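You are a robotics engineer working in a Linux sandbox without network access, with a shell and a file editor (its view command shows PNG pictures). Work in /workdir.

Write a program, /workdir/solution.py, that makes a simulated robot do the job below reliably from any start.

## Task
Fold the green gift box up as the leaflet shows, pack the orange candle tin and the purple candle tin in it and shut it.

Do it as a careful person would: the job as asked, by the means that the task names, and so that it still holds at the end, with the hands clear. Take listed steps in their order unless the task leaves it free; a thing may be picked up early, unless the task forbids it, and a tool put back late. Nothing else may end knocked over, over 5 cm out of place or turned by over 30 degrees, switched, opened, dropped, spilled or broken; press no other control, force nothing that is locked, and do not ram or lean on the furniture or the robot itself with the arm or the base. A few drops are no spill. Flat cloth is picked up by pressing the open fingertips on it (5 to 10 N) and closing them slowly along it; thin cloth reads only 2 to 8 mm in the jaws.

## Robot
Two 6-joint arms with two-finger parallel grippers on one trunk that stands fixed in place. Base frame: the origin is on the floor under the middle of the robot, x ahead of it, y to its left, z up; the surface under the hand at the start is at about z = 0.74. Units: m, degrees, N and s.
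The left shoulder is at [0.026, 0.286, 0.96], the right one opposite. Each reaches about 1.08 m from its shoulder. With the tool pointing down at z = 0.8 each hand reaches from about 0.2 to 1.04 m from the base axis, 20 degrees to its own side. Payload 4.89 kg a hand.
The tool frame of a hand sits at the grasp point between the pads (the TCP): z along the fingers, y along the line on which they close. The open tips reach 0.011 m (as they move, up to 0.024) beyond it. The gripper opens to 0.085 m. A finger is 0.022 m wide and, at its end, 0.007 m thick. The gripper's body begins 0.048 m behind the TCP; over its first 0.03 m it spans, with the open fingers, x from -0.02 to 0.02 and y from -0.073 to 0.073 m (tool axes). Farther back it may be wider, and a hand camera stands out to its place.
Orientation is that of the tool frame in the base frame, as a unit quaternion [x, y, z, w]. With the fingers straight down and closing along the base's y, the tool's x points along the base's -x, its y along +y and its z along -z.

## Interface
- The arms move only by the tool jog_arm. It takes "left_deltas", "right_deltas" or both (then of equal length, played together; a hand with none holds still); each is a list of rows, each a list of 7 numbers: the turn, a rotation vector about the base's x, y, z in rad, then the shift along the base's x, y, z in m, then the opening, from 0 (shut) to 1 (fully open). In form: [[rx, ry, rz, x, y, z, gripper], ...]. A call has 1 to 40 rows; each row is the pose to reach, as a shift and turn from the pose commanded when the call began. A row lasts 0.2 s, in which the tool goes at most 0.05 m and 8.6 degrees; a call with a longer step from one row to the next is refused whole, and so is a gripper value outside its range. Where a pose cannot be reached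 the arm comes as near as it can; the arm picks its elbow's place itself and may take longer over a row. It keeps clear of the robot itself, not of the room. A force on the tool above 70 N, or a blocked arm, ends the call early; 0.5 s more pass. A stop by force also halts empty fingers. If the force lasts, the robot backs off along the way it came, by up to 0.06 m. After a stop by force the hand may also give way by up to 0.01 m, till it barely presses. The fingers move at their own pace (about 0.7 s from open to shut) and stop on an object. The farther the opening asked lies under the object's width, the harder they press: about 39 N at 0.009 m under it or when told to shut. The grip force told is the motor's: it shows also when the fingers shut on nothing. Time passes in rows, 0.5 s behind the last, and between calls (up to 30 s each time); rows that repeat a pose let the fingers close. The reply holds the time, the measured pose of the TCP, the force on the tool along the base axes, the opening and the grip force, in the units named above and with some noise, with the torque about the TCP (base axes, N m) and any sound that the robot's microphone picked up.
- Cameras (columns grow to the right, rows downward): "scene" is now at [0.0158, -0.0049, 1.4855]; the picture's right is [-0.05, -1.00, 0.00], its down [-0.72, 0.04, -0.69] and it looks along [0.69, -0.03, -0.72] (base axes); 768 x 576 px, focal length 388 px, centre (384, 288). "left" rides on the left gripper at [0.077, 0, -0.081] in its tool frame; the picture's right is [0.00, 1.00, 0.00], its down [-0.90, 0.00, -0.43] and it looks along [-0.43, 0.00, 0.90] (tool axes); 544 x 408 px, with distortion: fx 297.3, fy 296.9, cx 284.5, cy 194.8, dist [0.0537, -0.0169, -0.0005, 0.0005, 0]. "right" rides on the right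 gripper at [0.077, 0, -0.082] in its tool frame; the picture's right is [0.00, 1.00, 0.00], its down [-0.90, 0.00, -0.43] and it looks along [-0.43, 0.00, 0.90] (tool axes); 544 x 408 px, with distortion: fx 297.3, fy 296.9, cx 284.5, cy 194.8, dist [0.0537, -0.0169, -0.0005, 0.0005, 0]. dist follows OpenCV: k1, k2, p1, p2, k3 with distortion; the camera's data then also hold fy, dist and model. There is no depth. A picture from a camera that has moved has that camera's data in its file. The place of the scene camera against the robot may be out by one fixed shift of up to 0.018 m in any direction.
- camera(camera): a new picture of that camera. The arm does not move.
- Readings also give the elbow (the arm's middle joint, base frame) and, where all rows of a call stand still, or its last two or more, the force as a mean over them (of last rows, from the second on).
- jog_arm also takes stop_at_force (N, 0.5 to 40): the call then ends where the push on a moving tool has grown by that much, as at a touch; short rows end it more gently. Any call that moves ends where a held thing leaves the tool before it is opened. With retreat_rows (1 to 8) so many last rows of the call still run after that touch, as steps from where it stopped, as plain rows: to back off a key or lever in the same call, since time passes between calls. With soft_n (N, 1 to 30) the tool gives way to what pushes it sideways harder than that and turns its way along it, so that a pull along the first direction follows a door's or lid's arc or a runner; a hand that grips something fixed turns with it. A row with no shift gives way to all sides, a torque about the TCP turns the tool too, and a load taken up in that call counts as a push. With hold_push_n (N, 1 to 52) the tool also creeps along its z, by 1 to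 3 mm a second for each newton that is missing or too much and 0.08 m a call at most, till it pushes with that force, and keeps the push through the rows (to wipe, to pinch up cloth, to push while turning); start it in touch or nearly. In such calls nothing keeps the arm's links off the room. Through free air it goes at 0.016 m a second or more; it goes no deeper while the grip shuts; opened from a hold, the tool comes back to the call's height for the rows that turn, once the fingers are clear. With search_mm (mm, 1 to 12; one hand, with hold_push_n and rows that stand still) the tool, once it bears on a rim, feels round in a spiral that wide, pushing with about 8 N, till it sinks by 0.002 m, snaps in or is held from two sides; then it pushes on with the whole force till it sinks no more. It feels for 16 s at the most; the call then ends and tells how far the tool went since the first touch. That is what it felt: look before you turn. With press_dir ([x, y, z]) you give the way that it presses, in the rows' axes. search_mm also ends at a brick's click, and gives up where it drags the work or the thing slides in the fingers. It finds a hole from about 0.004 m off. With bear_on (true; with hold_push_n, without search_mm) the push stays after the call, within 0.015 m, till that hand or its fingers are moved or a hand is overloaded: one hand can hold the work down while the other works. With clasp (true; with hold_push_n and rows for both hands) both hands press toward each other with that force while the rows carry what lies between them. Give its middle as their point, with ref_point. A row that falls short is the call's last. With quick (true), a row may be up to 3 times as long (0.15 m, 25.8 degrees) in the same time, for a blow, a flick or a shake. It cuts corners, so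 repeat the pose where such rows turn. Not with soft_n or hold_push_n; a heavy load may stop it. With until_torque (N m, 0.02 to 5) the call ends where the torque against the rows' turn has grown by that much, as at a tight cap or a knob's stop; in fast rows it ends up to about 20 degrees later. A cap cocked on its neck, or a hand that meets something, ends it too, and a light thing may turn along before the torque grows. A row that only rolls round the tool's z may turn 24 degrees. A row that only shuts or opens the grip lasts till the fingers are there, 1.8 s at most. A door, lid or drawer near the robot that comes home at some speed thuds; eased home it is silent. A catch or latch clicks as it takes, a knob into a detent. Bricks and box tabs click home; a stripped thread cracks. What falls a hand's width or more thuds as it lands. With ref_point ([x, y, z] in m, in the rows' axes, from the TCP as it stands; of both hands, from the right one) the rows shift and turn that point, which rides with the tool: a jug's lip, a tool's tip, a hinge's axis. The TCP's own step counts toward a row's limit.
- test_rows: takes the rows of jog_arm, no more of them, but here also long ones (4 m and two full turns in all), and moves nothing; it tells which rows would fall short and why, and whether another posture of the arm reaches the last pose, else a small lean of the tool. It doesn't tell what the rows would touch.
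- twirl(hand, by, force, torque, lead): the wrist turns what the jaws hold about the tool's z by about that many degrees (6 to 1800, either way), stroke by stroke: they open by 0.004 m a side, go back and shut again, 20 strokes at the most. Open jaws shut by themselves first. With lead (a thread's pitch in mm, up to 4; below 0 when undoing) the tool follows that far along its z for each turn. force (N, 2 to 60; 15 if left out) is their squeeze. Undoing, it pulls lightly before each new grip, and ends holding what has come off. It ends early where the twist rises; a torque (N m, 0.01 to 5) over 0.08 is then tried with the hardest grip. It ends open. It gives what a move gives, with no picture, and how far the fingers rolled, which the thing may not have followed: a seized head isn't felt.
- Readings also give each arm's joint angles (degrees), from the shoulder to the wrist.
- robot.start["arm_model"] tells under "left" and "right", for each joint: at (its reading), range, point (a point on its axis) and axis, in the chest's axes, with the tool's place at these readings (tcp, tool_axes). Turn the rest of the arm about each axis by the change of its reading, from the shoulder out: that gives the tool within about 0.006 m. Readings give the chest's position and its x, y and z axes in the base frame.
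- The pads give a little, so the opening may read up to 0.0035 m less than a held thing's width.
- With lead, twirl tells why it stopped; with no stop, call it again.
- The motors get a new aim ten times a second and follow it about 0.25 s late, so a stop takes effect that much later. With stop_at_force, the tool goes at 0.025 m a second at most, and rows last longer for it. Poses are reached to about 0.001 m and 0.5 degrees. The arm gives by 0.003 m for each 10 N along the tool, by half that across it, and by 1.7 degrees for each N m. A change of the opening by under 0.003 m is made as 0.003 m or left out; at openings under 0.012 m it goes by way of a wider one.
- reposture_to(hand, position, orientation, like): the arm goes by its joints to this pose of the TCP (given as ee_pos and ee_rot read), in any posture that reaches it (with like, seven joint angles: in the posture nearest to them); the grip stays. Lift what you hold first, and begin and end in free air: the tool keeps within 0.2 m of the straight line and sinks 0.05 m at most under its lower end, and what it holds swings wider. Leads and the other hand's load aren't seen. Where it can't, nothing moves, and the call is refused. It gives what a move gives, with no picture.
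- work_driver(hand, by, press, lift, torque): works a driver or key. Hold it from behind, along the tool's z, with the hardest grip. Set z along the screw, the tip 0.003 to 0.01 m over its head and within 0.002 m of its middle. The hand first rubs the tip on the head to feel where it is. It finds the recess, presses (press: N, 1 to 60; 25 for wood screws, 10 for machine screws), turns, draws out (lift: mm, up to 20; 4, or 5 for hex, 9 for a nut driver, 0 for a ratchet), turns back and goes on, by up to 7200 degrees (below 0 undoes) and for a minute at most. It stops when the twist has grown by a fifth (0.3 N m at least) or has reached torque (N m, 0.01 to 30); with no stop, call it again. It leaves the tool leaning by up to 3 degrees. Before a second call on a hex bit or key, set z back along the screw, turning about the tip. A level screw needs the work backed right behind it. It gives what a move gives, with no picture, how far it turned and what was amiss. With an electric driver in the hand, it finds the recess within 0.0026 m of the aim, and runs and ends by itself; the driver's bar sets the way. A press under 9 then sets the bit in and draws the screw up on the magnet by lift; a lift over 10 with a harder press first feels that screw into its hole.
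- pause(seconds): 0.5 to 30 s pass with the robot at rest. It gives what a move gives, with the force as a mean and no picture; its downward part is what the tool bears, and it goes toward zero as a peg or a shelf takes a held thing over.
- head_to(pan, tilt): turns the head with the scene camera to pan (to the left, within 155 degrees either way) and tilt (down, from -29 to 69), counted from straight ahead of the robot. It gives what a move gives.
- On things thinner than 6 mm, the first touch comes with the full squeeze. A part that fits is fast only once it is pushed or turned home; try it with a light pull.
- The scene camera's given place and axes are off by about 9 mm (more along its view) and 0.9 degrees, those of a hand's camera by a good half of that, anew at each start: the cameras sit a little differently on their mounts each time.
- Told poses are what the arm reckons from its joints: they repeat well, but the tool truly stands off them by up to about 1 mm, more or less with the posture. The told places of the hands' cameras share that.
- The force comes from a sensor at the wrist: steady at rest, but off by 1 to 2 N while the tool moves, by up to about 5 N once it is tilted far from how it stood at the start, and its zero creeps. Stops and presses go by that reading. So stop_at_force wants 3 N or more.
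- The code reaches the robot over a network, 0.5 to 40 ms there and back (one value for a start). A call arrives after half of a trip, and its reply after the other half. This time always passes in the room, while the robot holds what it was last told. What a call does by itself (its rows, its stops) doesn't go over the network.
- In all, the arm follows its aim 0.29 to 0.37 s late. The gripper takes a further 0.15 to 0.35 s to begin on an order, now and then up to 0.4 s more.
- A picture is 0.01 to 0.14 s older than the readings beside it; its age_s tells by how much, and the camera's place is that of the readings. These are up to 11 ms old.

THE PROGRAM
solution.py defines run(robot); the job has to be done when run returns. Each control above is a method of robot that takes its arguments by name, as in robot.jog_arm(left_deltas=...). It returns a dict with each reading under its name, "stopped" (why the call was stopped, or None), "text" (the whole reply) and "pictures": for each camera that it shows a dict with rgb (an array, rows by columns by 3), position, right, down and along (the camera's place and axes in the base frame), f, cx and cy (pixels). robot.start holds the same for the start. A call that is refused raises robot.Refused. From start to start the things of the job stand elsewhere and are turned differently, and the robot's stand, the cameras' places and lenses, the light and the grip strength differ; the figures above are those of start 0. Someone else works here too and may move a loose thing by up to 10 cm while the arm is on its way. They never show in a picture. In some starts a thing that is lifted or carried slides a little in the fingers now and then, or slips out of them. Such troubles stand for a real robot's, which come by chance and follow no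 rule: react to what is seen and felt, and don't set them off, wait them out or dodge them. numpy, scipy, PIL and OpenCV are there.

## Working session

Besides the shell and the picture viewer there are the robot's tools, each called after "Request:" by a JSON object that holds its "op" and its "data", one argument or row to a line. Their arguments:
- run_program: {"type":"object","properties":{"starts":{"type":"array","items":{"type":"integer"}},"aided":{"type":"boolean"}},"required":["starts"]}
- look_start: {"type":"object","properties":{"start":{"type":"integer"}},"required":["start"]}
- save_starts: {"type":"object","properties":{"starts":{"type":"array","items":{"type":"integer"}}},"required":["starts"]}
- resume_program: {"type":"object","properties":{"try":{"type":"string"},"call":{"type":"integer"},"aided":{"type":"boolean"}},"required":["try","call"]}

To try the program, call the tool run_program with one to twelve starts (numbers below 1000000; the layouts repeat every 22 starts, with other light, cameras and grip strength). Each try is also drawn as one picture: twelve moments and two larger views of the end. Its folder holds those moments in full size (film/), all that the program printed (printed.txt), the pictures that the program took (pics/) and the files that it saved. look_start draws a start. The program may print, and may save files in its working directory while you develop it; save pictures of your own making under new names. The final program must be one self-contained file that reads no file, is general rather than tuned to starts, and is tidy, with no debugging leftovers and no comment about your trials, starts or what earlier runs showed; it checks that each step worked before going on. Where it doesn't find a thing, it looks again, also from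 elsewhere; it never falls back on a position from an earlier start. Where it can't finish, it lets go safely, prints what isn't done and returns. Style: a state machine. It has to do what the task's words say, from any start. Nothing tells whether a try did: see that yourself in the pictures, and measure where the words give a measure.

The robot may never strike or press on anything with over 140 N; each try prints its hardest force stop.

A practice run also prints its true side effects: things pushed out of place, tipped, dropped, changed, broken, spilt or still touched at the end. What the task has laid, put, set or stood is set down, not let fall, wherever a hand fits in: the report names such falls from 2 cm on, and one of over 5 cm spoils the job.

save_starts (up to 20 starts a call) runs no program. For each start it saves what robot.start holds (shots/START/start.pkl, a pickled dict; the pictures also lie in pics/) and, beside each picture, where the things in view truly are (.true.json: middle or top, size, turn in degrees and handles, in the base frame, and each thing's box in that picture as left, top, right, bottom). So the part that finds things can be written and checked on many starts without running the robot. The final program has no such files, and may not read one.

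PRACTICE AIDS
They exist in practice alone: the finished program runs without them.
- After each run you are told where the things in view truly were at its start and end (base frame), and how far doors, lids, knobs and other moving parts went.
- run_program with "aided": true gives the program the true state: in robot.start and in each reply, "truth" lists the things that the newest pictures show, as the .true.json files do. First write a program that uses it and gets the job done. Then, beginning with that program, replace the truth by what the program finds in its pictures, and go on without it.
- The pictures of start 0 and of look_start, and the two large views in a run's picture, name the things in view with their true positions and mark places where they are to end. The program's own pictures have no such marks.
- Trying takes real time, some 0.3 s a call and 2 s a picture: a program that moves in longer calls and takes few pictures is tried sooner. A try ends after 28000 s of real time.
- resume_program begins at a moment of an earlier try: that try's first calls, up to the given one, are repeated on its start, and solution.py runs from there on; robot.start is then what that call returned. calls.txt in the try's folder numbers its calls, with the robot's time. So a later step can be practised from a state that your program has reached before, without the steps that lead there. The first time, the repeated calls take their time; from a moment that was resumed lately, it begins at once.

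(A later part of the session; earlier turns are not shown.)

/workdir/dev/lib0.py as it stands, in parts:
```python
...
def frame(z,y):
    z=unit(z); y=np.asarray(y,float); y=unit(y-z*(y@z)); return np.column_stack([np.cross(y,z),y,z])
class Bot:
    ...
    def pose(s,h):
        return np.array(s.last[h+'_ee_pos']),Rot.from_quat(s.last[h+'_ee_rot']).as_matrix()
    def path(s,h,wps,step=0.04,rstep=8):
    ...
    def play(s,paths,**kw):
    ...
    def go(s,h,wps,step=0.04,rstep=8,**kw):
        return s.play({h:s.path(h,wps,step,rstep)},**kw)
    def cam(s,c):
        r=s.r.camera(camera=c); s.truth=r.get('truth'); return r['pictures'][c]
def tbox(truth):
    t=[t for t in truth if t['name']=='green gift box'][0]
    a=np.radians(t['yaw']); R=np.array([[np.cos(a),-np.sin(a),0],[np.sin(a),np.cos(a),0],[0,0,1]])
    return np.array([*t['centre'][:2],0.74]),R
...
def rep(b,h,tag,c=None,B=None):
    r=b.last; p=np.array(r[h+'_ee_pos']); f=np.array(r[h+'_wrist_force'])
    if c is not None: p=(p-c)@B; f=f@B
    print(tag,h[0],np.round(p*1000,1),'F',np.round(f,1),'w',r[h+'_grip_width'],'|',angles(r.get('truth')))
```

View /workdir/pics/m1.png

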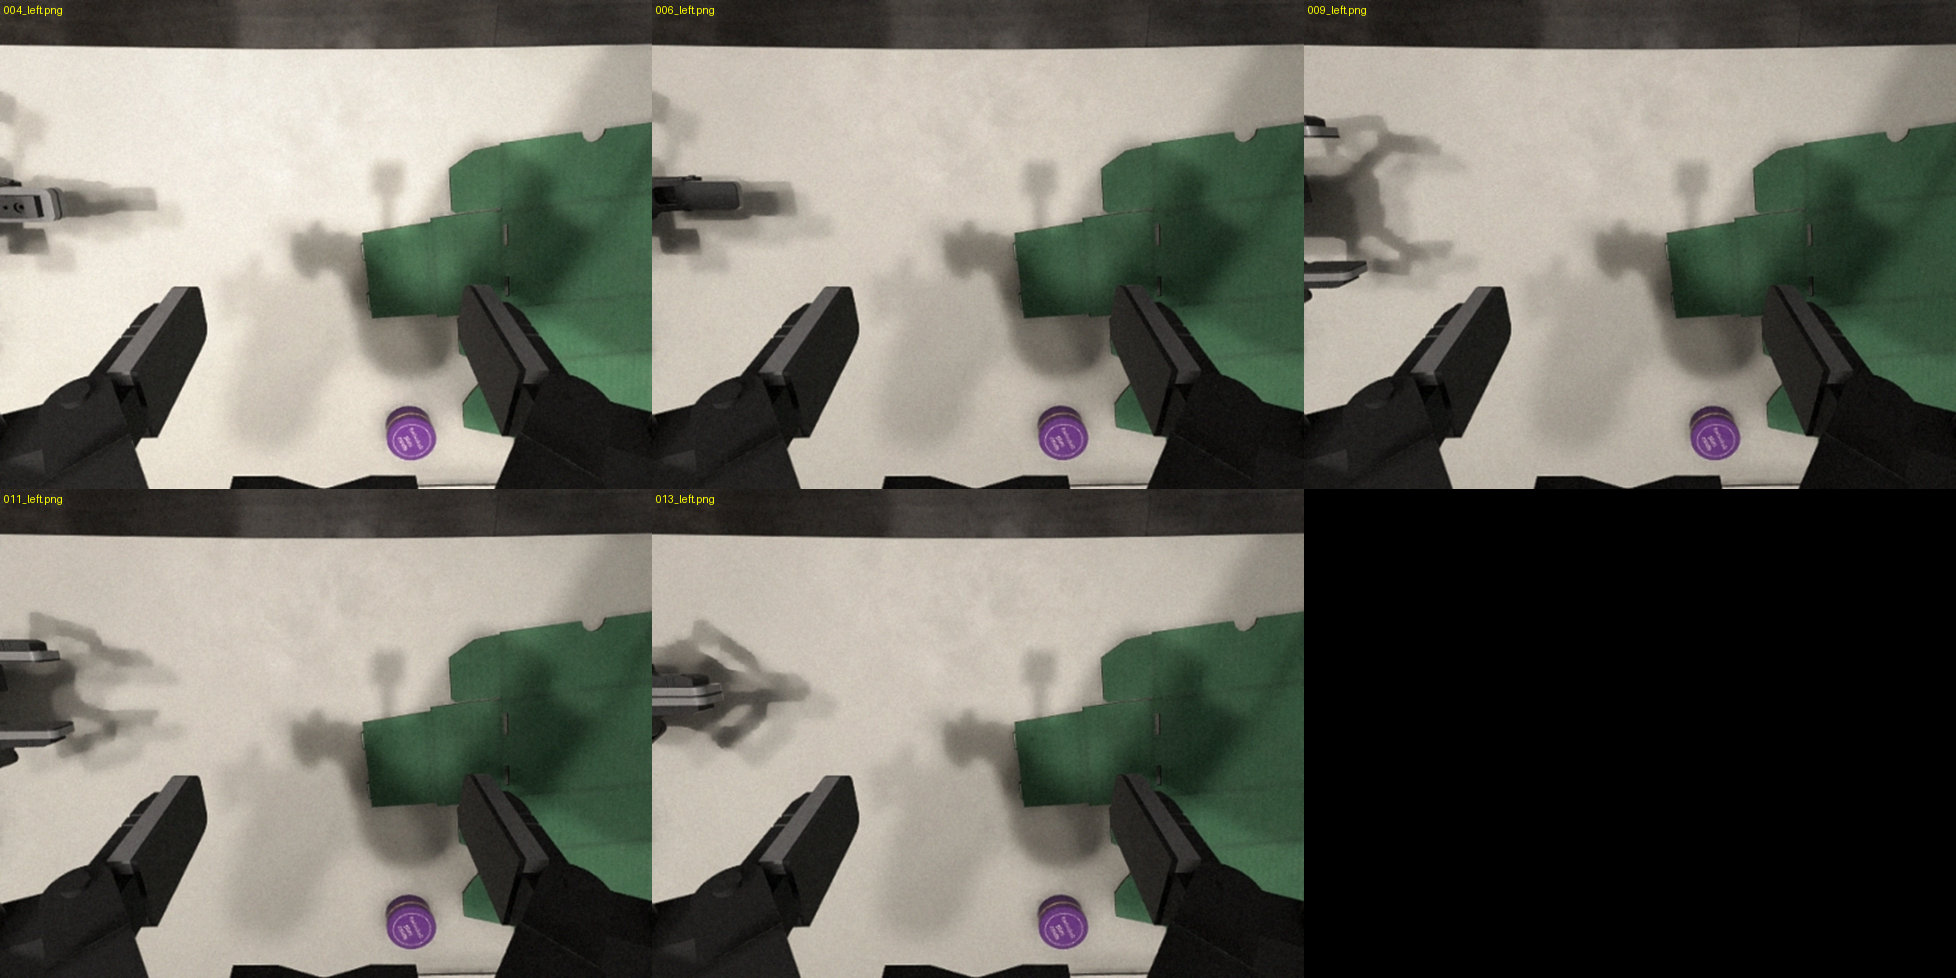

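```bash
cd /workdir; cat > dev/e6.py <<'EOF'
def run(robot):
    b=Bot(robot)
    P=np.array([0.72,0.02,0.86])
    R1=Rot.from_rotvec([np.pi/2,0,0]).as_matrix()@frame([0,0,-1],[0,1,0])
    R2=Rot.from_rotvec([0,-np.pi/2,0]).as_matrix()@R1
    camT=np.array([0.077,0,-0.081])
    def look(target,d):
        R=frame([0,0.43,-0.9],[1,0,0])
        R=frame([0,-0.43,-0.9],[-1,0,0]) 
        R=frame([-0.43,0,-0.9],[0,1,0])
        return (target+[0,0,d]-R@camT,R,1)
    b.play({'right':b.path('right',[(P+[0,0,0.1],R1,0),(P,R1,0)]),'left':b.path('left',[(np.array([0.7,0.3,1.05]),None,1)])})
    print(b.last['right_ee_pos'],b.last['right_ee_rot'])
    tp=look(P+[0,-0.02,0],0.21)
    p0,R0=b.cmd['left']
    r=robot.test_rows(left_deltas=[[*map(float,Rot.from_matrix(R@R0.T).as_rotvec()),*map(float,p-p0),1] for p,R,g in b.path('left',[tp])])
    print(r.keys(), r['text'])
    b.go('left',[tp]); print(b.last['left_ee_pos'],tp[0]); print(b.last['text'][-500:])
    out=[]
    def snap(): 
        p=b.cam('left'); out.append((p,b.pose('right'),b.last['right_grip_width']))
    snap()
    b.play({'right':[(P,R1,1)]*6}); snap()
    b.go('right',[(P,R2,1)]); snap()
    b.play({'right':[(P,R2,0.5)]*6}); snap()
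    b.play({'right':[(P,R2,0)]*6}); snap()
    b.cam('scene')
    pickle.dump(out,open('grip.pkl','wb'))
EOF
cat dev/lib0.py dev/e6.py > solution.py
```

```text
(no output)
```

Request:
{"op": "run_program", "data": {
  "starts": [11]
}}

```text
start 11: the program ran to its end; ended at 24 s after 13 calls; force stops 0; side effects: none; picture: runs/011_start11/film.png
truly, at the start (base frame, m): green gift box middle [0.769, 0.164, 0.741], turned -83.0 degrees; candle tin middle [0.852, 0.546, 0.751], turned -91.0 degrees; green gift box inside top [0.773, 0.165, 0.743], turned -83.0 degrees; candle tin middle [0.982, -0.011, 0.751], turned 26.0 degrees; green gift box right front ear middle [0.696, 0.046, 0.741], turned to -0.0 degrees (shut 90.0, open 0.0); green gift box right inner wall middle [0.792, -0.029, 0.741], turned to 0.0 degrees (shut 90.0, open 0.0); green gift box right wall top middle [0.788, 0.007, 0.741], turned to 0.0 degrees (shut 90.0, open 0.0); green gift box right outer wall middle [0.783, 0.043, 0.741], turned to -0.0 degrees (shut 90.0, open 0.0); green gift box front wall middle [0.682, 0.154, 0.741], turned to 0.0 degrees (shut 90.0, open 0.0)
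truly, at the end (base frame, m): green gift box middle [0.769, 0.164, 0.741], turned -83.0 degrees; green gift box inside top [0.773, 0.165, 0.743], turned -83.0 degrees; green gift box right front ear middle [0.696, 0.046, 0.741], turned to -0.0 degrees (shut 90.0, open 0.0); green gift box right outer wall middle [0.783, 0.043, 0.741], turned to -0.0 degrees (shut 90.0, open 0.0); green gift box right wall top middle [0.788, 0.007, 0.741], turned to 0.0 degrees (shut 90.0, open 0.0); green gift box front wall middle [0.682, 0.154, 0.741], turned to 0.0 degrees (shut 90.0, open 0.0); green gift box right inner wall middle [0.792, -0.029, 0.741], turned to 0.0 degrees (shut 90.0, open 0.0); green gift box right back ear middle [0.867, 0.067, 0.741], turned to 0.0 degrees (shut 90.0, open 0.0); green gift box back wall middle [0.856, 0.175, 0.741], turned to -0.0 degrees (shut 90.0, open 0.0); green gift box left front ear middle [0.67, 0.262, 0.741], turned to -0.0 degrees (shut 90.0, open 0.0); green gift box left outer wall middle [0.754, 0.285, 0.741], turned to -0.0 degrees (shut 90.0, open 0.0); green gift box right lid wing middle [0.953, 0.084, 0.741], turned to 0.0 degrees (shut 90.0, open 0.0); green gift box left back ear middle [0.841, 0.283, 0.741], turned to 0.0 degrees (shut 90.0, open 0.0); green gift box lid middle [0.941, 0.185, 0.741], turned to -0.0 degrees (shut 90.0, open 0.0); green gift box left wall top middle [0.749, 0.322, 0.741], turned to 0.0 degrees (shut 90.0, open 0.0); green gift box left inner wall middle [0.745, 0.358, 0.741], turned to 0.0 degrees (shut 90.0, open 0.0)
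truly, parts that move: green gift box right front ear turns from 90 (shut) to 0 (open) degrees: -0 at the start, -0 to -0 on the way, -0 at the end; green gift box right inner wall turns from 90 (shut) to 0 (open) degrees: 0 at the start, 0 to 0 on the way, 0 at the end; green gift box right wall top turns from 90 (shut) to 0 (open) degrees: 0 at the start, 0 to 0 on the way, 0 at the end; green gift box right outer wall turns from 90 (shut) to 0 (open) degrees: -0 at the start, -0 to -0 on the way, -0 at the end; green gift box front wall turns from 90 (shut) to 0 (open) degrees: 0 at the start, 0 to 0 on the way, 0 at the end; green gift box right back ear turns from 90 (shut) to 0 (open) degrees: 0 at the start, 0 to 0 on the way, 0 at the end; green gift box back wall turns from 90 (shut) to 0 (open) degrees: -0 at the start, -0 to -0 on the way, -0 at the end; green gift box left inner wall turns from 90 (shut) to 0 (open) degrees: 0 at the start, 0 to 0 on the way, 0 at the end
[0.7163, 0.0169, 0.9606] [0.002, 0.72, 0.694, 0.001]
dict_keys(['stopped', 'text', 'every row is in reach', 'pictures']) every row is in reach
[0.705, 0.0627, 0.9583] [0.7546 0.     0.9637]
0052, 0.9571]
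right_ee_rot: [0.008, 0.719, 0.695, 0.003]
right_wrist_force: [11.9, -25.9, -11.3]
right_ft_torque: [-0.01, 0.26, -0.02]
right_grip_width: 0.0
right_gripper_force: 26.0
right_joint angles: [4.3, 61.5, 0.0, 76.6, 208.3, 5.5, 70.6]
right_elbow: [0.4322, -0.3849, 1.1628]
left joints allow a turn about the tool's z of: [190.0, -160.0]
chest position: [-0.0001, -0.0001, 0.96]
chest axes: [[1.0, -0.0001, 0.0001], [0.0001, 1.0, 0.0001], [-0.0001, -0.0001, 1.0]]
head pan, tilt: [8.8, 41.8]
```

```bash
cd /workdir; cat > dev/kin.py <<'EOF'
import numpy as np, pickle
from scipy.spatial.transform import Rotation as Rot
def rot(axis,a):
    x,y,z=axis; c,s=np.cos(a),np.sin(a); C=1-c
    return np.array([[c+x*x*C,x*y*C-z*s,x*z*C+y*s],[y*x*C+z*s,c+y*y*C,y*z*C-x*s],[z*x*C-y*s,z*y*C+x*s,c+z*z*C]])
class Arm:
    def __init__(s,m,chest):
        k=[0,1,3,4,5,6]
        s.q0=np.radians(m['at'])[k]; s.rng=np.radians(m['range'])[k]
        s.pt=np.array(m['point'])[k]+chest; ax=np.array(m['axis'])[k]; s.ax=ax/np.linalg.norm(ax,axis=1)[:,None]
        s.tcp=np.array(m['tcp'])+chest; s.R0=Rot.from_matrix(np.array(m['tool_axes']).T).as_matrix()
    def fk(s,q):
        R=np.eye(3); t=np.zeros(3); P=[];A=[]
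        for i in range(6):
            p=R@s.pt[i]+t; a=R@s.ax[i]; P.append(p); A.append(a)
            Q=rot(a,q[i]-s.q0[i]); R=Q@R; t=Q@(t-p)+p
        return R@s.tcp+t,R@s.R0,np.array(P),np.array(A)
    def ik(s,p,R,q):
        q=q.copy()
        for _ in range(60):
            pp,RR,P,A=s.fk(q)
            e=np.r_[p-pp,0.2*Rot.from_matrix(R@RR.T).as_rotvec()]
            if np.linalg.norm(e)<1e-5: break
            J=np.vstack([np.cross(A,pp-P).T,0.2*A.T])
            dq=J.T@np.linalg.solve(J@J.T+1e-5*np.eye(6),e)
            q+=dq*min(1,0.3/np.abs(dq).max())
        return q,np.linalg.norm(e)
if __name__=='__main__':
    np.set_printoptions(precision=4,suppress=True,linewidth=200)
    for i in (0,5):
        st=pickle.load(open(f'shots/{i}/start.pkl','rb'))
        for h in('left','right'):
            a=Arm(st['arm_model'][h],np.array(st['chest position']))
            p,R,P,A=a.fk(np.zeros(6)); print(h,p,'\n',R,'\n',np.c_[P,A])
    st=pickle.load(open(f'shots/10/start.pkl','rb'))
    a=Arm(st['arm_model']['left'],np.array(st['chest position']))
    print(a.fk(np.radians([11.7,52.1,77.5,137.3,61.0,15.6]))[0],[0.758, 0.0187, 0.7747])
    a=Arm(st['arm_model']['right'],np.array(st['chest position']))
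    print(a.fk(np.radians([18.6, 37.0, 99.1, 136.1, 89.8, 106.6]))[0],[0.612, -0.092, 0.7749])
EOF
python3 dev/kin.py
cat > dev/e6.py <<'EOF'
def run(robot):
    b=Bot(robot)
    P=np.array([0.70,-0.10,0.88])
    R1=frame([0,0,-1],[0,1,0]); R2=frame([0,0,-1],[1,0,0]); R3=frame([0,0,-1],[-1,0,0])
    RL=frame([0,-0.707,-0.707],[-1,0,0]); print(RL)
    camT=np.array([0.077,0,-0.081])
    cam=P+[0,0.22,0.085]
    b.play({'right':b.path('right',[(P+[0,0,0.1],R1,0),(P,R1,0)]),'left':b.path('left',[(cam-RL@camT+[0,0.1,0.05],RL,1),(cam-RL@camT,RL,1)])})
    print(b.last['right_ee_pos'],b.last['left_ee_pos'],cam-RL@camT)
    out=[]
    def snap(): 
        p=b.cam('left'); out.append((p,b.pose('right'),b.last['right_grip_width']))
    snap()
    b.go('right',[(P,R2,0)]); snap()
    b.play({'right':[(P,R2,0.5)]*6}); snap()
    b.play({'right':[(P,R2,1)]*6}); snap()
    b.cam('scene')
    pickle.dump(out,open('grip.pkl','wb'))
EOF
cat dev/lib0.py dev/e6.py > solution.py
```

```text
left [0.1599 0.0439 1.7768] 
 [[-1.      0.      0.0001]
 [-0.0001 -0.     -1.    ]
 [-0.     -1.      0.    ]] 
 [[ 0.06    0.42    0.9599  0.      0.     -1.    ]
 [ 0.06    0.282   0.9599 -0.      1.      0.    ]
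 [ 0.06    0.413   1.3849 -0.      1.     -0.    ]
 [ 0.06    0.413   1.7769  0.     -1.      0.    ]
 [ 0.06    0.2859  1.7769  1.      0.     -0.0001]
 [ 0.16    0.1859  1.7768 -0.0001  1.     -0.    ]]
right [ 0.1601 -0.0439  1.7769] 
 [[-1.     -0.0001  0.0002]
 [ 0.0002  0.      1.    ]
 [-0.0001  1.     -0.    ]] 
 [[ 0.06   -0.42    0.9599  0.      0.      1.    ]
 [ 0.06   -0.282   0.9599  0.0001  1.      0.    ]
 [ 0.06   -0.413   1.3849  0.0001  1.      0.    ]
 [ 0.0601 -0.4129  1.7769 -0.0001 -1.     -0.    ]
 [ 0.0601 -0.286   1.7769 -1.      0.0001  0.    ]
 [ 0.1602 -0.186   1.7769  0.0002  1.     -0.    ]]
left [0.1601 0.0439 1.7772] 
 [[-1.     -0.     -0.    ]
 [ 0.     -0.0001 -1.    ]
 [ 0.     -1.      0.0001]] 
 [[ 0.0601  0.42    0.9602  0.      0.     -1.    ]
 [ 0.0601  0.282   0.9602 -0.      1.      0.    ]
 [ 0.0601  0.4129  1.3852 -0.      1.     -0.    ]
 [ 0.0601  0.413   1.7772  0.     -1.      0.    ]
 [ 0.0601  0.286   1.7772  1.      0.     -0.0001]
 [ 0.1601  0.1859  1.7772  0.      1.     -0.0001]]
right [ 0.16   -0.0439  1.7772] 
 [[-1.     -0.0001  0.0001]
 [ 0.0001  0.0001  1.    ]
 [-0.0001  1.     -0.0001]] 
 [[ 0.0601 -0.42    0.9602  0.      0.      1.    ]
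 [ 0.0601 -0.282   0.9602  0.0001  1.      0.    ]
 [ 0.0601 -0.413   1.3852  0.0001  1.     -0.    ]
 [ 0.0601 -0.413   1.7772 -0.0001 -1.      0.    ]
 [ 0.06   -0.286   1.7772 -1.      0.0001  0.    ]
 [ 0.1601 -0.186   1.7773  0.0001  1.     -0.0001]]
[0.7581 0.0188 0.7748] [0.758, 0.0187, 0.7747]
[ 0.612  -0.092   0.7749] [0.612, -0.092, 0.7749]
```

Request:
{"op": "run_program", "data": {
  "starts": [11]
}}

```text
start 11: the program ran to its end; ended at 13 s after 9 calls; force stops 0; side effects: none; picture: runs/012_start11/film.png
truly, at the start (base frame, m): green gift box middle [0.769, 0.164, 0.741], turned -83.0 degrees; candle tin middle [0.852, 0.546, 0.751], turned -91.0 degrees; green gift box inside top [0.773, 0.165, 0.743], turned -83.0 degrees; candle tin middle [0.982, -0.011, 0.751], turned 26.0 degrees; green gift box right front ear middle [0.696, 0.046, 0.741], turned to -0.0 degrees (shut 90.0, open 0.0); green gift box right inner wall middle [0.792, -0.029, 0.741], turned to 0.0 degrees (shut 90.0, open 0.0); green gift box right wall top middle [0.788, 0.007, 0.741], turned to 0.0 degrees (shut 90.0, open 0.0); green gift box right outer wall middle [0.783, 0.043, 0.741], turned to -0.0 degrees (shut 90.0, open 0.0); green gift box front wall middle [0.682, 0.154, 0.741], turned to 0.0 degrees (shut 90.0, open 0.0)
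truly, at the end (base frame, m): green gift box middle [0.769, 0.164, 0.741], turned -83.0 degrees; candle tin middle [0.852, 0.546, 0.751], turned -91.0 degrees; green gift box inside top [0.773, 0.165, 0.743], turned -83.0 degrees; candle tin middle [0.982, -0.011, 0.751], turned 26.0 degrees; green gift box front wall middle [0.682, 0.154, 0.741], turned to 0.0 degrees (shut 90.0, open 0.0); green gift box right front ear middle [0.696, 0.046, 0.741], turned to -0.0 degrees (shut 90.0, open 0.0); green gift box right outer wall middle [0.783, 0.043, 0.741], turned to -0.0 degrees (shut 90.0, open 0.0); green gift box right inner wall middle [0.792, -0.029, 0.741], turned to 0.0 degrees (shut 90.0, open 0.0); green gift box right wall top middle [0.788, 0.007, 0.741], turned to 0.0 degrees (shut 90.0, open 0.0); green gift box left front ear middle [0.67, 0.262, 0.741], turned to -0.0 degrees (shut 90.0, open 0.0); green gift box back wall middle [0.856, 0.175, 0.741], turned to -0.0 degrees (shut 90.0, open 0.0); green gift box right back ear middle [0.867, 0.067, 0.741], turned to 0.0 degrees (shut 90.0, open 0.0); green gift box left outer wall middle [0.754, 0.285, 0.741], turned to -0.0 degrees (shut 90.0, open 0.0); green gift box left wall top middle [0.749, 0.322, 0.741], turned to 0.0 degrees (shut 90.0, open 0.0); green gift box left back ear middle [0.841, 0.283, 0.741], turned to 0.0 degrees (shut 90.0, open 0.0); green gift box left inner wall middle [0.745, 0.358, 0.741], turned to 0.0 degrees (shut 90.0, open 0.0)
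truly, parts that move: green gift box right front ear turns from 90 (shut) to 0 (open) degrees: -0 at the start, -0 to -0 on the way, -0 at the end; green gift box right inner wall turns from 90 (shut) to 0 (open) degrees: 0 at the start, 0 to 0 on the way, 0 at the end; green gift box right wall top turns from 90 (shut) to 0 (open) degrees: 0 at the start, 0 to 0 on the way, 0 at the end; green gift box right outer wall turns from 90 (shut) to 0 (open) degrees: -0 at the start, -0 to -0 on the way, -0 at the end; green gift box front wall turns from 90 (shut) to 0 (open) degrees: 0 at the start, 0 to 0 on the way, 0 at the end; green gift box left front ear turns from 90 (shut) to 0 (open) degrees: -0 at the start, -0 to -0 on the way, -0 at the end; green gift box back wall turns from 90 (shut) to 0 (open) degrees: -0 at the start, -0 to -0 on the way, -0 at the end; green gift box right back ear turns from 90 (shut) to 0 (open) degrees: 0 at the start, 0 to 0 on the way, 0 at the end
[[ 0.     -1.      0.    ]
 [-0.7071  0.     -0.7071]
 [ 0.7071  0.     -0.7071]]
[0.6998, -0.1003, 0.8801] [0.7007, 0.1187, 0.8536] [0.7    0.1172 0.8533]
```

```bash
cd /workdir; cat > dev/g1.py <<'EOF'
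import pickle,numpy as np,cv2
out=pickle.load(open('runs/012_start11/grip.pkl','rb'))
def proj(p,X):
    d=X-p['position']; x=d@p['right']/(d@p['along']); y=d@p['down']/(d@p['along'])
    k1,k2,p1,p2,k3=p['dist']; r=x*x+y*y; g=1+k1*r+k2*r*r
    return p['f']*(x*g+2*p1*x*y+p2*(r+2*x*x))+p['cx'],p['fy']*(y*g+p1*(r+2*y*y)+2*p2*x*y)+p['cy']
ims=[]
for i,(p,(P,R),w) in enumerate(out):
    a,z=np.meshgrid(np.arange(-100,100,0.25),np.arange(-150,40,0.25))
    ax=R[:,0] if i==0 else R[:,1]
    X=P+(a[...,None]*ax+z[...,None]*R[:,2])/1000
    u,v=proj(p,X)
    im=cv2.remap(p['rgb'],u.astype('f4'),v.astype('f4'),cv2.INTER_CUBIC)
    im=(255*(im/255.)**0.5).astype('u1')
    for k in range(-100,100,20):
        cv2.line(im,((k+100)*4,0),((k+100)*4,759),(0,120,255),1); cv2.putText(im,str(k),((k+100)*4+2,12),0,0.4,(255,0,0))
    for k in range(-140,40,20):
        cv2.line(im,(0,(k+150)*4),(799,(k+150)*4),(0,120,255),1); cv2.putText(im,str(k),(2,(k+150)*4-2),0,0.4,(255,0,0))
    ims.append(im)
cv2.imwrite('pics/m1.png',np.vstack([np.hstack(ims[:2]),np.hstack(ims[2:4])])[...,::-1])
EOF
python3 dev/g1.py
```

```text
(no output)
```

View /workdir/pics/m1.png

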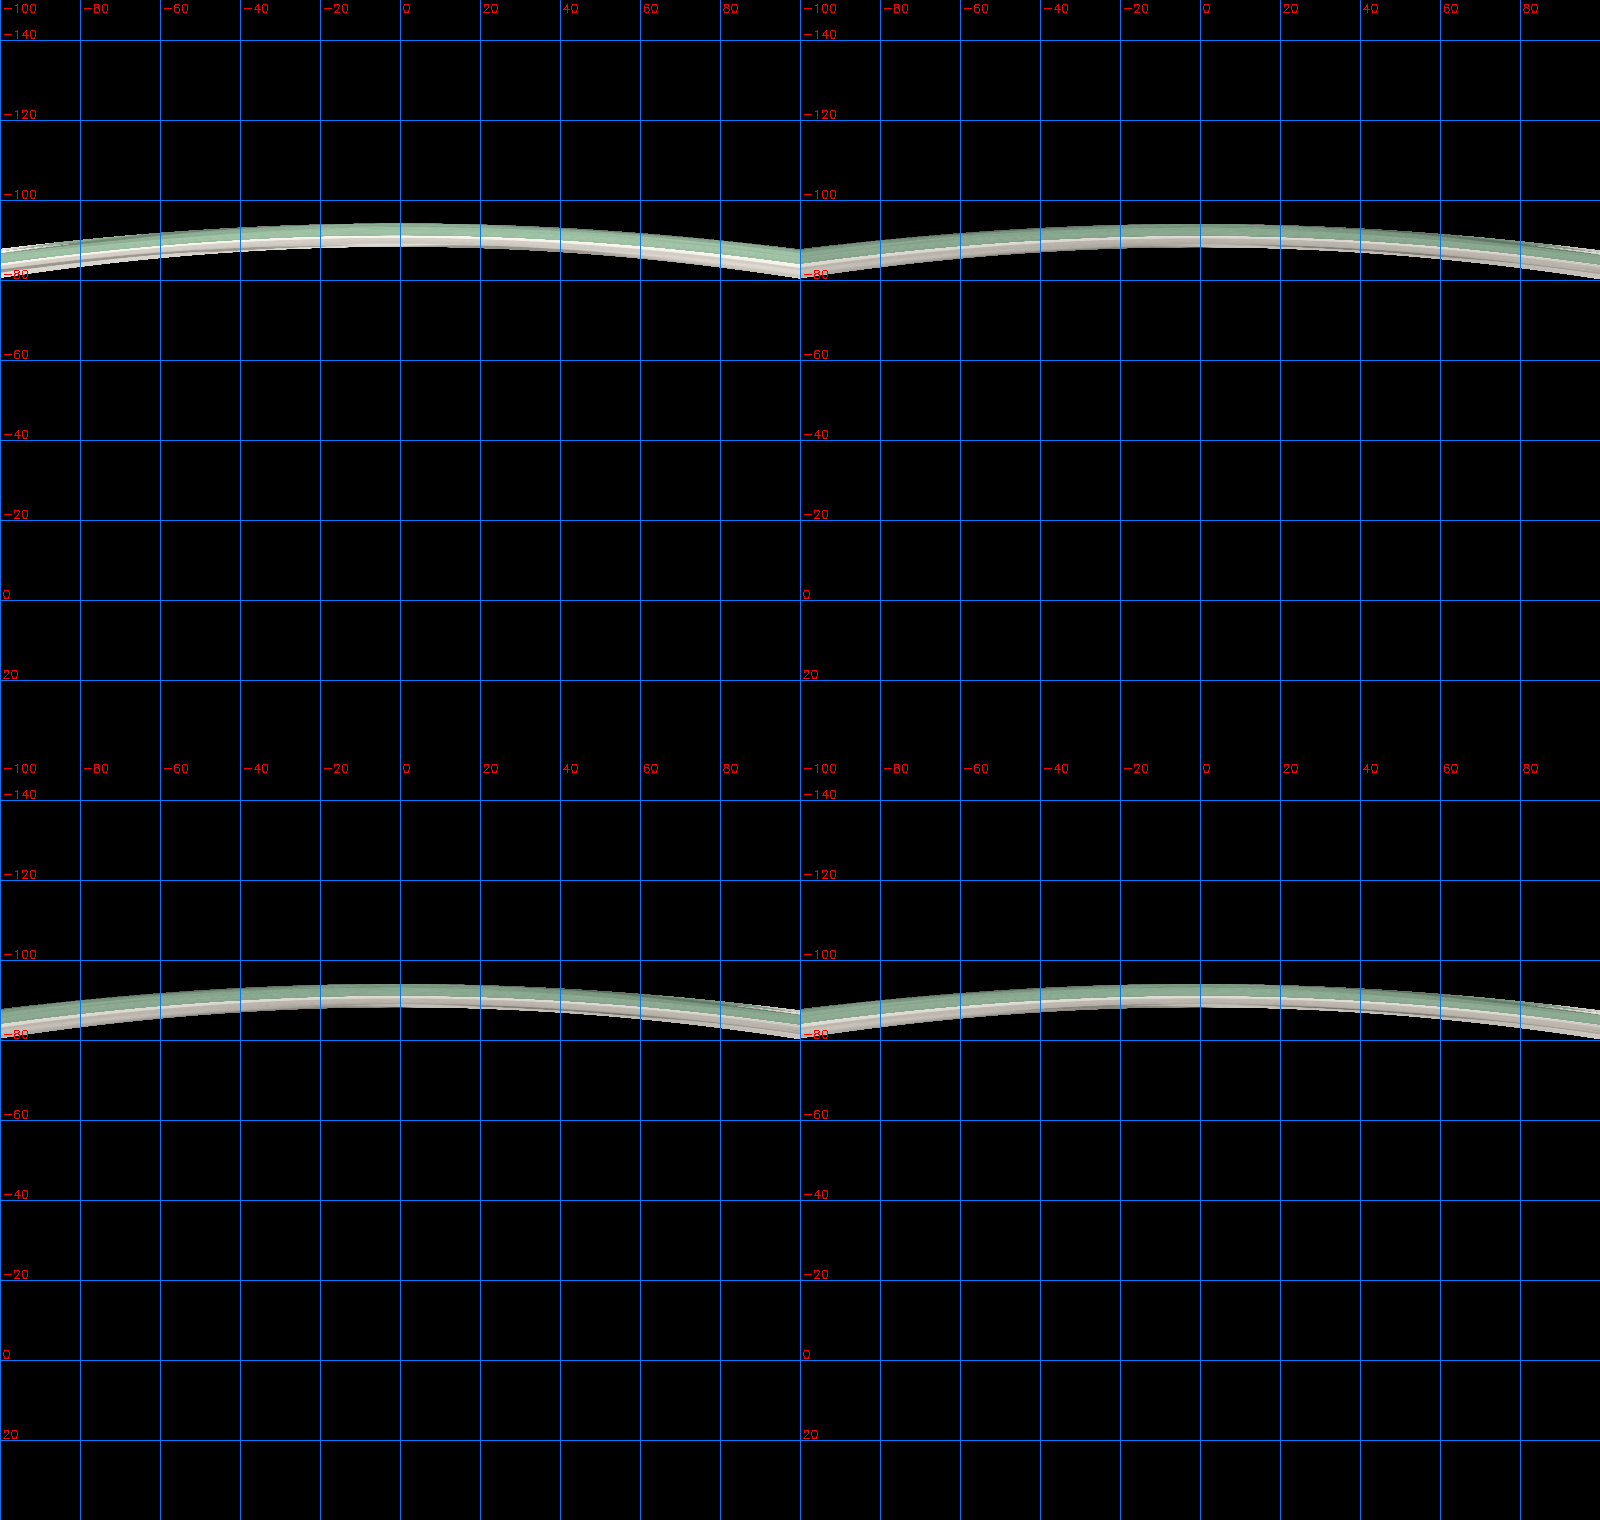

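```bash
cd /workdir; sed -i 's/RL=frame(\[0,-0.707,-0.707\],\[-1,0,0\])/RL=frame([0,-0.82,-0.57],[1,0,0])/; s/cam=P+\[0,0.22,0.085\]/cam=P+[0,0.21,0.04]/; s/P=np.array(\[0.70,-0.10,0.88\])/P=np.array([0.70,-0.10,0.90])/' dev/e6.py; cat dev/lib0.py dev/e6.py > solution.py; python3 - <<'EOF'
import sys; sys.path.insert(0,'dev')
from lib0 import *
from kin import *
RL=frame([0,-0.82,-0.57],[1,0,0]); print(RL); P=np.array([0.70,-0.10,0.90]); p=P+[0,0.21,0.04]-RL@np.array([0.077,0,-0.081]); print(p)
st=pickle.load(open(f'shots/10/start.pkl','rb'))
a=Arm(st['arm_model']['left'],np.array(st['chest position'])); print(np.degrees(a.ik(p,RL,a.q0)[0]))
EOF
```

```text
[[ 0.      1.      0.    ]
 [ 0.5708  0.     -0.8211]
 [-0.8211  0.     -0.5708]]
[ 0.7    -0.0005  0.957 ]
[  7.6974  35.6356  90.1445 136.6923  35.5355 -76.673 ]
```

Request:
{"op": "run_program", "data": {
  "starts": [10]
}}

```text
start 10: the program ran to its end; ended at 12 s after 9 calls; force stops 0; side effects: none; picture: runs/013_start10/film.png
truly, at the start (base frame, m): green gift box middle [0.75, -0.037, 0.741], turned -88.0 degrees; candle tin middle [0.921, 0.158, 0.751], turned 178.0 degrees; green gift box inside top [0.754, -0.037, 0.743], turned -88.0 degrees; candle tin middle [0.765, -0.329, 0.751], turned -92.0 degrees; green gift box left inner wall middle [0.744, 0.158, 0.741], turned to 0.0 degrees (shut 90.0, open 0.0); green gift box left front ear middle [0.661, 0.069, 0.741], turned to -0.0 degrees (shut 90.0, open 0.0); green gift box left wall top middle [0.745, 0.121, 0.741], turned to 0.0 degrees (shut 90.0, open 0.0); green gift box left outer wall middle [0.746, 0.085, 0.741], turned to -0.0 degrees (shut 90.0, open 0.0); dome nut middle [0.675, -0.655,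 0.758], turned -90.0 degrees; green gift box left back ear middle [0.833, 0.074, 0.741], turned to 0.0 degrees (shut 90.0, open 0.0); green gift box front wall middle [0.663, -0.04, 0.741], turned to 0.0 degrees (shut 90.0, open 0.0); green gift box back wall middle [0.838, -0.035, 0.741], turned to -0.0 degrees (shut 90.0, open 0.0); green gift box left lid wing middle [0.92, 0.07, 0.741], turned to 0.0 degrees (shut 90.0, open 0.0); new cartridge middle [0.773, -0.635, 0.774], turned -90.0 degrees
truly, at the end (base frame, m): green gift box middle [0.75, -0.037, 0.741], turned -88.0 degrees; candle tin middle [0.921, 0.158, 0.751], turned 178.0 degrees; green gift box inside top [0.754, -0.037, 0.743], turned -88.0 degrees; candle tin middle [0.765, -0.329, 0.751], turned -92.0 degrees; green gift box right front ear middle [0.667, -0.149, 0.741], turned to -0.0 degrees (shut 90.0, open 0.0); green gift box front wall middle [0.663, -0.04, 0.741], turned to 0.0 degrees (shut 90.0, open 0.0); green gift box right outer wall middle [0.754, -0.159, 0.741], turned to -0.0 degrees (shut 90.0, open 0.0); green gift box right wall top middle [0.755, -0.196, 0.741], turned to 0.0 degrees (shut 90.0, open 0.0); green gift box right inner wall middle [0.756, -0.232, 0.741], turned to 0.0 degrees (shut 90.0, open 0.0); green gift box right back ear middle [0.84, -0.143, 0.741], turned to 0.0 degrees (shut 90.0, open 0.0); green gift box back wall middle [0.838, -0.035, 0.741], turned to -0.0 degrees (shut 90.0, open 0.0); green gift box left front ear middle [0.661, 0.069, 0.741], turned to -0.0 degrees (shut 90.0, open 0.0); green gift box left outer wall middle [0.746, 0.085, 0.741], turned to -0.0 degrees (shut 90.0, open 0.0); green gift box left wall top middle [0.745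, 0.121, 0.741], turned to 0.0 degrees (shut 90.0, open 0.0); green gift box left back ear middle [0.833, 0.074, 0.741], turned to 0.0 degrees (shut 90.0, open 0.0); green gift box left inner wall middle [0.744, 0.158, 0.741], turned to 0.0 degrees (shut 90.0, open 0.0)
truly, parts that move: green gift box left inner wall turns from 90 (shut) to 0 (open) degrees: 0 at the start, 0 to 0 on the way, 0 at the end; green gift box left front ear turns from 90 (shut) to 0 (open) degrees: -0 at the start, -0 to -0 on the way, -0 at the end; green gift box left wall top turns from 90 (shut) to 0 (open) degrees: 0 at the start, 0 to 0 on the way, 0 at the end; green gift box left outer wall turns from 90 (shut) to 0 (open) degrees: -0 at the start, -0 to -0 on the way, -0 at the end; green gift box left back ear turns from 90 (shut) to 0 (open) degrees: 0 at the start, 0 to 0 on the way, 0 at the end; green gift box front wall turns from 90 (shut) to 0 (open) degrees: 0 at the start, 0 to 0 on the way, 0 at the end; green gift box back wall turns from 90 (shut) to 0 (open) degrees: -0 at the start, -0 to -0 on the way, -0 at the end; green gift box left lid wing turns from 90 (shut) to 0 (open) degrees: 0 at the start, 0 to 0 on the way, 0 at the end
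[[ 0.      1.      0.    ]
 [ 0.5708  0.     -0.8211]
 [-0.8211  0.     -0.5708]]
[0.7003, -0.0995, 0.9001] [0.6996, -0.0002, 0.9569] [ 0.7    -0.0005  0.957 ]
```

```bash
cd /workdir; sed -i 's/012_start11/013_start10/' dev/g1.py; python3 dev/g1.py; python3 -c "
from PIL import Image
m=Image.open('pics/m1.png'); m.resize((1280,1216),Image.LANCZOS).save('pics/m1.png')"
```

```text
(no output)
```

View /workdir/pics/m1.png

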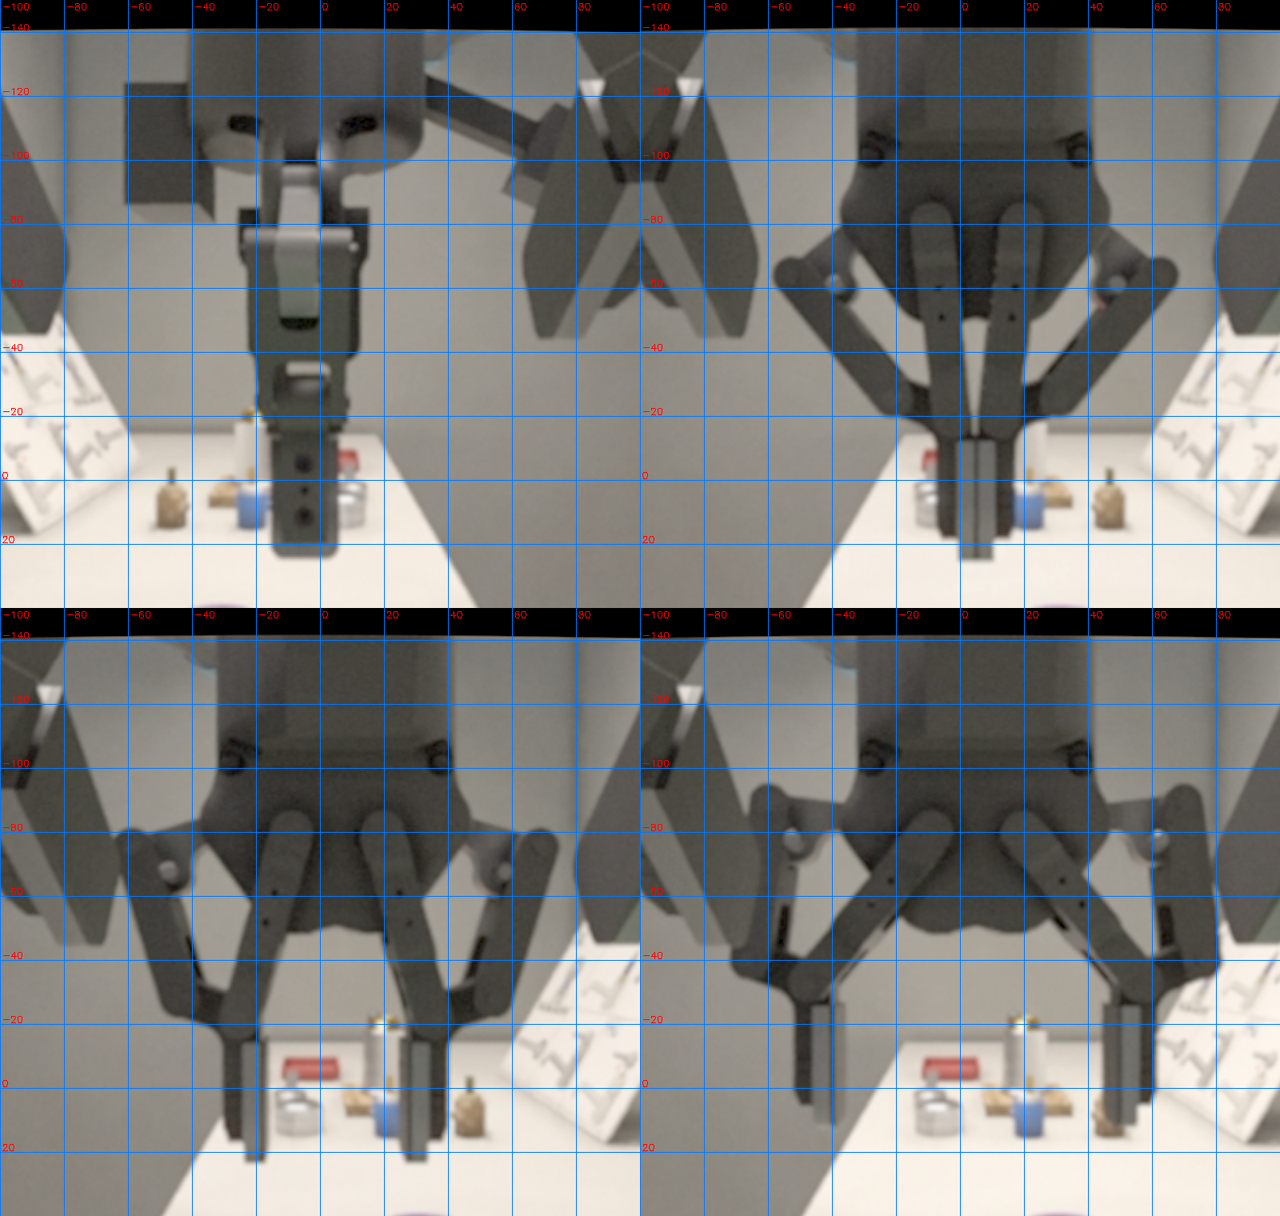

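```bash
cd /workdir; cat > dev/e7.py <<'EOF'
def run(robot):
    b=Bot(robot); c,B=tbox(robot.start['truth'])
    W=lambda u,v,z: c+B@np.array([u,v,z])/1000
    O=lambda z,y: B@frame(z,y)
    U=35
    def P(a,r,w):
        a=np.radians(a); d=np.array([0,-np.cos(a),np.sin(a)])
        return (W(*(np.array([U,-54,1.5])+d*(r+23.7))),O(-d,[0,np.sin(a),np.cos(a)]),w/85)
    p,R=b.cmd['left']
    b.play({'left':b.path('left',[(p+[0,0,0.03],R),(W(-150,0,200),R)]),'right':b.path('right',[(W(U,-150,90),None,0.8)])})
    b.go('right',[P(38,85,66)]); b.go('right',[P(38,46,66)],step=0.01); rep(b,'right','in',c,B)
    b.play({'right':[P(38,46,0)]*7}); rep(b,'right','shut',c,B); print(b.last['right_ft_torque'],b.last['right_gripper_force'])
    a0=38
    for a1 in (50,70,90,110,125,140,155):
        b.go('right',[P(a,46,0) for a in np.linspace(a0,a1,12)[1:]]+[P(a1,46,0)]*2); rep(b,'right','to %d'%a1,c,B); print('   T',np.array(b.last['right_ft_torque'])@B)
        a0=max(38,a1-30)
        b.go('right',[P(a,46,0) for a in np.linspace(a1,a0,6)[1:]]+[P(a0,46,0)]*2); rep(b,'right','back',c,B); print('   T',np.array(b.last['right_ft_torque'])@B)
        b.play({'right':[P(a0,46,50)]*7}); rep(b,'right','open',c,B); print('   T',np.array(b.last['right_ft_torque'])@B)
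        if a1==125:
            b.last=robot.pause(seconds=25); rep(b,'right','wait',c,B)
            b.cam('scene')
        b.play({'right':[P(a0,46,0)]*7})
EOF
cat dev/lib0.py dev/e7.py > solution.py
```

```text
(no output)
```

Request:
{"op": "resume_program", "data": {
  "try": "008_start10",
  "call": 15,
  "aided": true
}}

```text
start 10: the program ran to its end; ended at 134 s after 34 calls; force stops 0; side effects: none; picture: runs/014_start10/film.png
truly, at the start (base frame, m): green gift box middle [0.75, -0.037, 0.741], turned -88.0 degrees; candle tin middle [0.921, 0.158, 0.751], turned 178.0 degrees; green gift box inside top [0.754, -0.037, 0.743], turned -88.0 degrees; candle tin middle [0.765, -0.329, 0.751], turned -92.0 degrees; green gift box left inner wall middle [0.744, 0.158, 0.741], turned to 0.0 degrees (shut 90.0, open 0.0); green gift box left front ear middle [0.661, 0.069, 0.741], turned to -0.0 degrees (shut 90.0, open 0.0); green gift box left wall top middle [0.745, 0.121, 0.741], turned to 0.0 degrees (shut 90.0, open 0.0); green gift box left outer wall middle [0.746, 0.085, 0.741], turned to -0.0 degrees (shut 90.0, open 0.0); dome nut middle [0.675, -0.655, 0.758], turned -90.0 degrees; green gift box left back ear middle [0.833, 0.074, 0.741], turned to 0.0 degrees (shut 90.0, open 0.0); green gift box front wall middle [0.663, -0.04, 0.741], turned to 0.0 degrees (shut 90.0, open 0.0); green gift box back wall middle [0.838, -0.035, 0.741], turned to -0.0 degrees (shut 90.0, open 0.0); green gift box left lid wing middle [0.92, 0.07, 0.741], turned to 0.0 degrees (shut 90.0, open 0.0); new cartridge middle [0.773, -0.635, 0.774], turned -90.0 degrees
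truly, at the end (base frame, m): green gift box middle [0.776, -0.035, 0.742], turned -87.0 degrees; candle tin middle [0.921, 0.158, 0.751], turned 178.0 degrees; green gift box inside top [0.78, -0.035, 0.743], turned -87.0 degrees; green gift box front wall middle [0.69, -0.039, 0.75], turned to 15.0 degrees (shut 90.0, open 0.0); green gift box right front ear middle [0.697, -0.148, 0.75], turned to -0.0 degrees (shut 90.0, open 0.0); green gift box right outer wall middle [0.782, -0.157, 0.742], turned to 0.2 degrees (shut 90.0, open 0.0); green gift box right wall top middle [0.784, -0.194, 0.742], turned to 0.0 degrees (shut 90.0, open 0.0); green gift box left front ear middle [0.686, 0.069, 0.75], turned to -0.0 degrees (shut 90.0, open 0.0); green gift box back wall middle [0.864, -0.031, 0.742], turned to -0.0 degrees (shut 90.0, open 0.0); green gift box right back ear middle [0.867, -0.14, 0.742], turned to 0.5 degrees (shut 90.0, open 0.0); green gift box left wall top middle [0.769, 0.123, 0.742], turned to -0.0 degrees (shut 90.0, open 0.0); green gift box left outer wall middle [0.771, 0.087, 0.742], turned to 0.0 degrees (shut 90.0, open 0.0); green gift box right inner wall middle [0.785, -0.23, 0.742], turned to -0.0 degrees (shut 90.0, open 0.0); green gift box left inner wall middle [0.767, 0.16, 0.742], turned to 0.0 degrees (shut 90.0, open 0.0); green gift box left back ear middle [0.857, 0.077, 0.742], turned to 0.0 degrees (shut 90.0, open 0.0); green gift box lid middle [0.95, -0.027, 0.742], turned to 0.2 degrees (shut 90.0, open 0.0)
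truly, parts that move: green gift box left inner wall turns from 90 (shut) to 0 (open) degrees: 0 at the start, 0 to 0 on the way, 0 at the end; green gift box left front ear turns from 90 (shut) to 0 (open) degrees: -0 at the start, -0 to -0 on the way, -0 at the end; green gift box left wall top turns from 90 (shut) to 0 (open) degrees: 0 at the start, 0 to 0 on the way, -0 at the end; green gift box left outer wall turns from 90 (shut) to 0 (open) degrees: -0 at the start, -0 to 0.1 on the way, 0 at the end; green gift box left back ear turns from 90 (shut) to 0 (open) degrees: 0 at the start, 0 to 0 on the way, 0 at the end; green gift box front wall turns from 90 (shut) to 0 (open) degrees: 0 at the start, 0 to 32.3 on the way, 15 at the end; green gift box back wall turns from 90 (shut) to 0 (open) degrees: -0 at the start, -0 to 1.8 on the way, -0 at the end; green gift box left lid wing turns from 90 (shut) to 0 (open) degrees: 0 at the start, 0 to 0 on the way, 0 at the end
=15 [([0.776, -0.035, 0.742], -87.0, 0)]
   T [ 0.0572 -0.082  -0.12  ]
to 70 r [ 35.3 -78.   67.5] F [-1.4  0.  -0.9] w 0.0 | FW=15 [([0.776, -0.035, 0.742], -87.0, 0)]
   T [ 0.0433 -0.1916 -0.08  ]
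back r [  35.6 -107.    47.4] F [-1.6 -0.  -0.7] w 0.0 | FW=15 [([0.776, -0.035, 0.742], -87.0, 0)]
   T [ 0.0558 -0.122  -0.18  ]
open r [  35.6 -107.    47.3] F [-1.9 -0.3 -0.9] w 0.0497 | FW=15 [([0.776, -0.035, 0.742], -87.0, 0)]
   T [ 0.105  -0.1438 -0.21  ]
to 90 r [ 35.2 -53.5  72.3] F [-0.2 -0.6 -0.3] w 0.0 | FW=15 [([0.776, -0.035, 0.742], -87.0, 0)]
   T [ 0.0782 -0.0528  0.    ]
back r [ 35.  -88.4  62.6] F [-1.8 -0.2 -0.2] w 0.0 | FW=15 [([0.776, -0.035, 0.742], -87.0, 0)]
   T [ 0.0127 -0.2106 -0.09  ]
open r [ 35.  -88.4  62.6] F [-1.7 -0.  -0.4] w 0.0497 | FW=15 [([0.776, -0.035, 0.742], -87.0, 0)]
   T [ 0.0127 -0.2106 -0.1   ]
to 110 r [ 35.6 -30.3  67.8] F [ 0.6 -0.3  0.1] w 0.0 | FW=15 [([0.776, -0.035, 0.742], -87.0, 0)]
   T [ 0.0717  0.0475 -0.01  ]
back r [ 35.4 -65.3  71.2] F [-1.  -0.2 -1.2] w 0.0 | FW=15 [([0.776, -0.035, 0.742], -87.0, 0)]
   T [ 0.0451 -0.1417 -0.01  ]
open r [ 35.4 -65.2  71.1] F [-1.1 -0.1 -1.2] w 0.05 | FW=15 [([0.776, -0.035, 0.742], -87.0, 0)]
   T [ 0.024  -0.1709 -0.02  ]
to 125 r [ 35.3 -13.6  59.3] F [1.  0.3 0.8] w 0.0 | FW=15 [([0.776, -0.035, 0.742], -87.0, 0)]
   T [ 0.0431  0.0885 -0.11  ]
back r [ 34.8 -47.4  72.1] F [-0.4  0.2  0.4] w 0.0 | FW=15 [([0.776, -0.035, 0.742], -87.0, 0)]
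   T [-0.0124 -0.0696  0.    ]
open r [ 34.8 -47.3  71.7] F [-0.5  0.2  0.4] w 0.0497 | FW=15 [([0.776, -0.035, 0.742], -87.0, 0)]
   T [-0.0031 -0.0899 -0.01  ]
wait r [ 34.8 -47.3  71.7] F [-0.8  0.1  0.2] w 0.0497 | FW=15 [([0.776, -0.035, 0.742], -87.0, 0)]
to 140 r [ 36.  -13.3  56.9] F [0.7 0.2 1.3] w 0.0 | FW=15 [([0.776, -0.035, 0.742], -87.0, 0)]
   T [ 0.0913  0.0368 -0.09  ]
back r [ 36.1 -42.4  78.1] F [ 0.8 -0.5 -0.3] w 0.0 | FW=15 [([0.776, -0.035, 0.742], -87.0, 0)]
   T [ 0.0734  0.0975 -0.02  ]
open r [ 36.  -42.4  77.9] F [ 1.2 -0.4 -0.4] w 0.05 | FW=15 [([0.776, -0.035, 0.742], -87.0, 0)]
   T [ 0.0452  0.1485 -0.02  ]
to 155 r [ 36.5 -14.   56. ] F [ 0.5 -0.5  0.6] w 0.0 | FW=15 [([0.776, -0.035, 0.742], -87.0, 0)]
   T [ 0.1106  0.0161 -0.07  ]
back r [ 35.9 -37.8  83.9] F [-0.1  0.6  0. ] w 0.0 | FW=15 [([0.776, -0.035, 0.742], -87.0, 0)]
   T [-0.091  -0.0268  0.    ]
open r [ 35.9 -37.7  83.8] F [-0.1  0.6 -0.3] w 0.0497 | FW=15 [([0.776, -0.035, 0.742], -87.0, 0)]
   T [-0.1006 -0.0165  0.    ]
```

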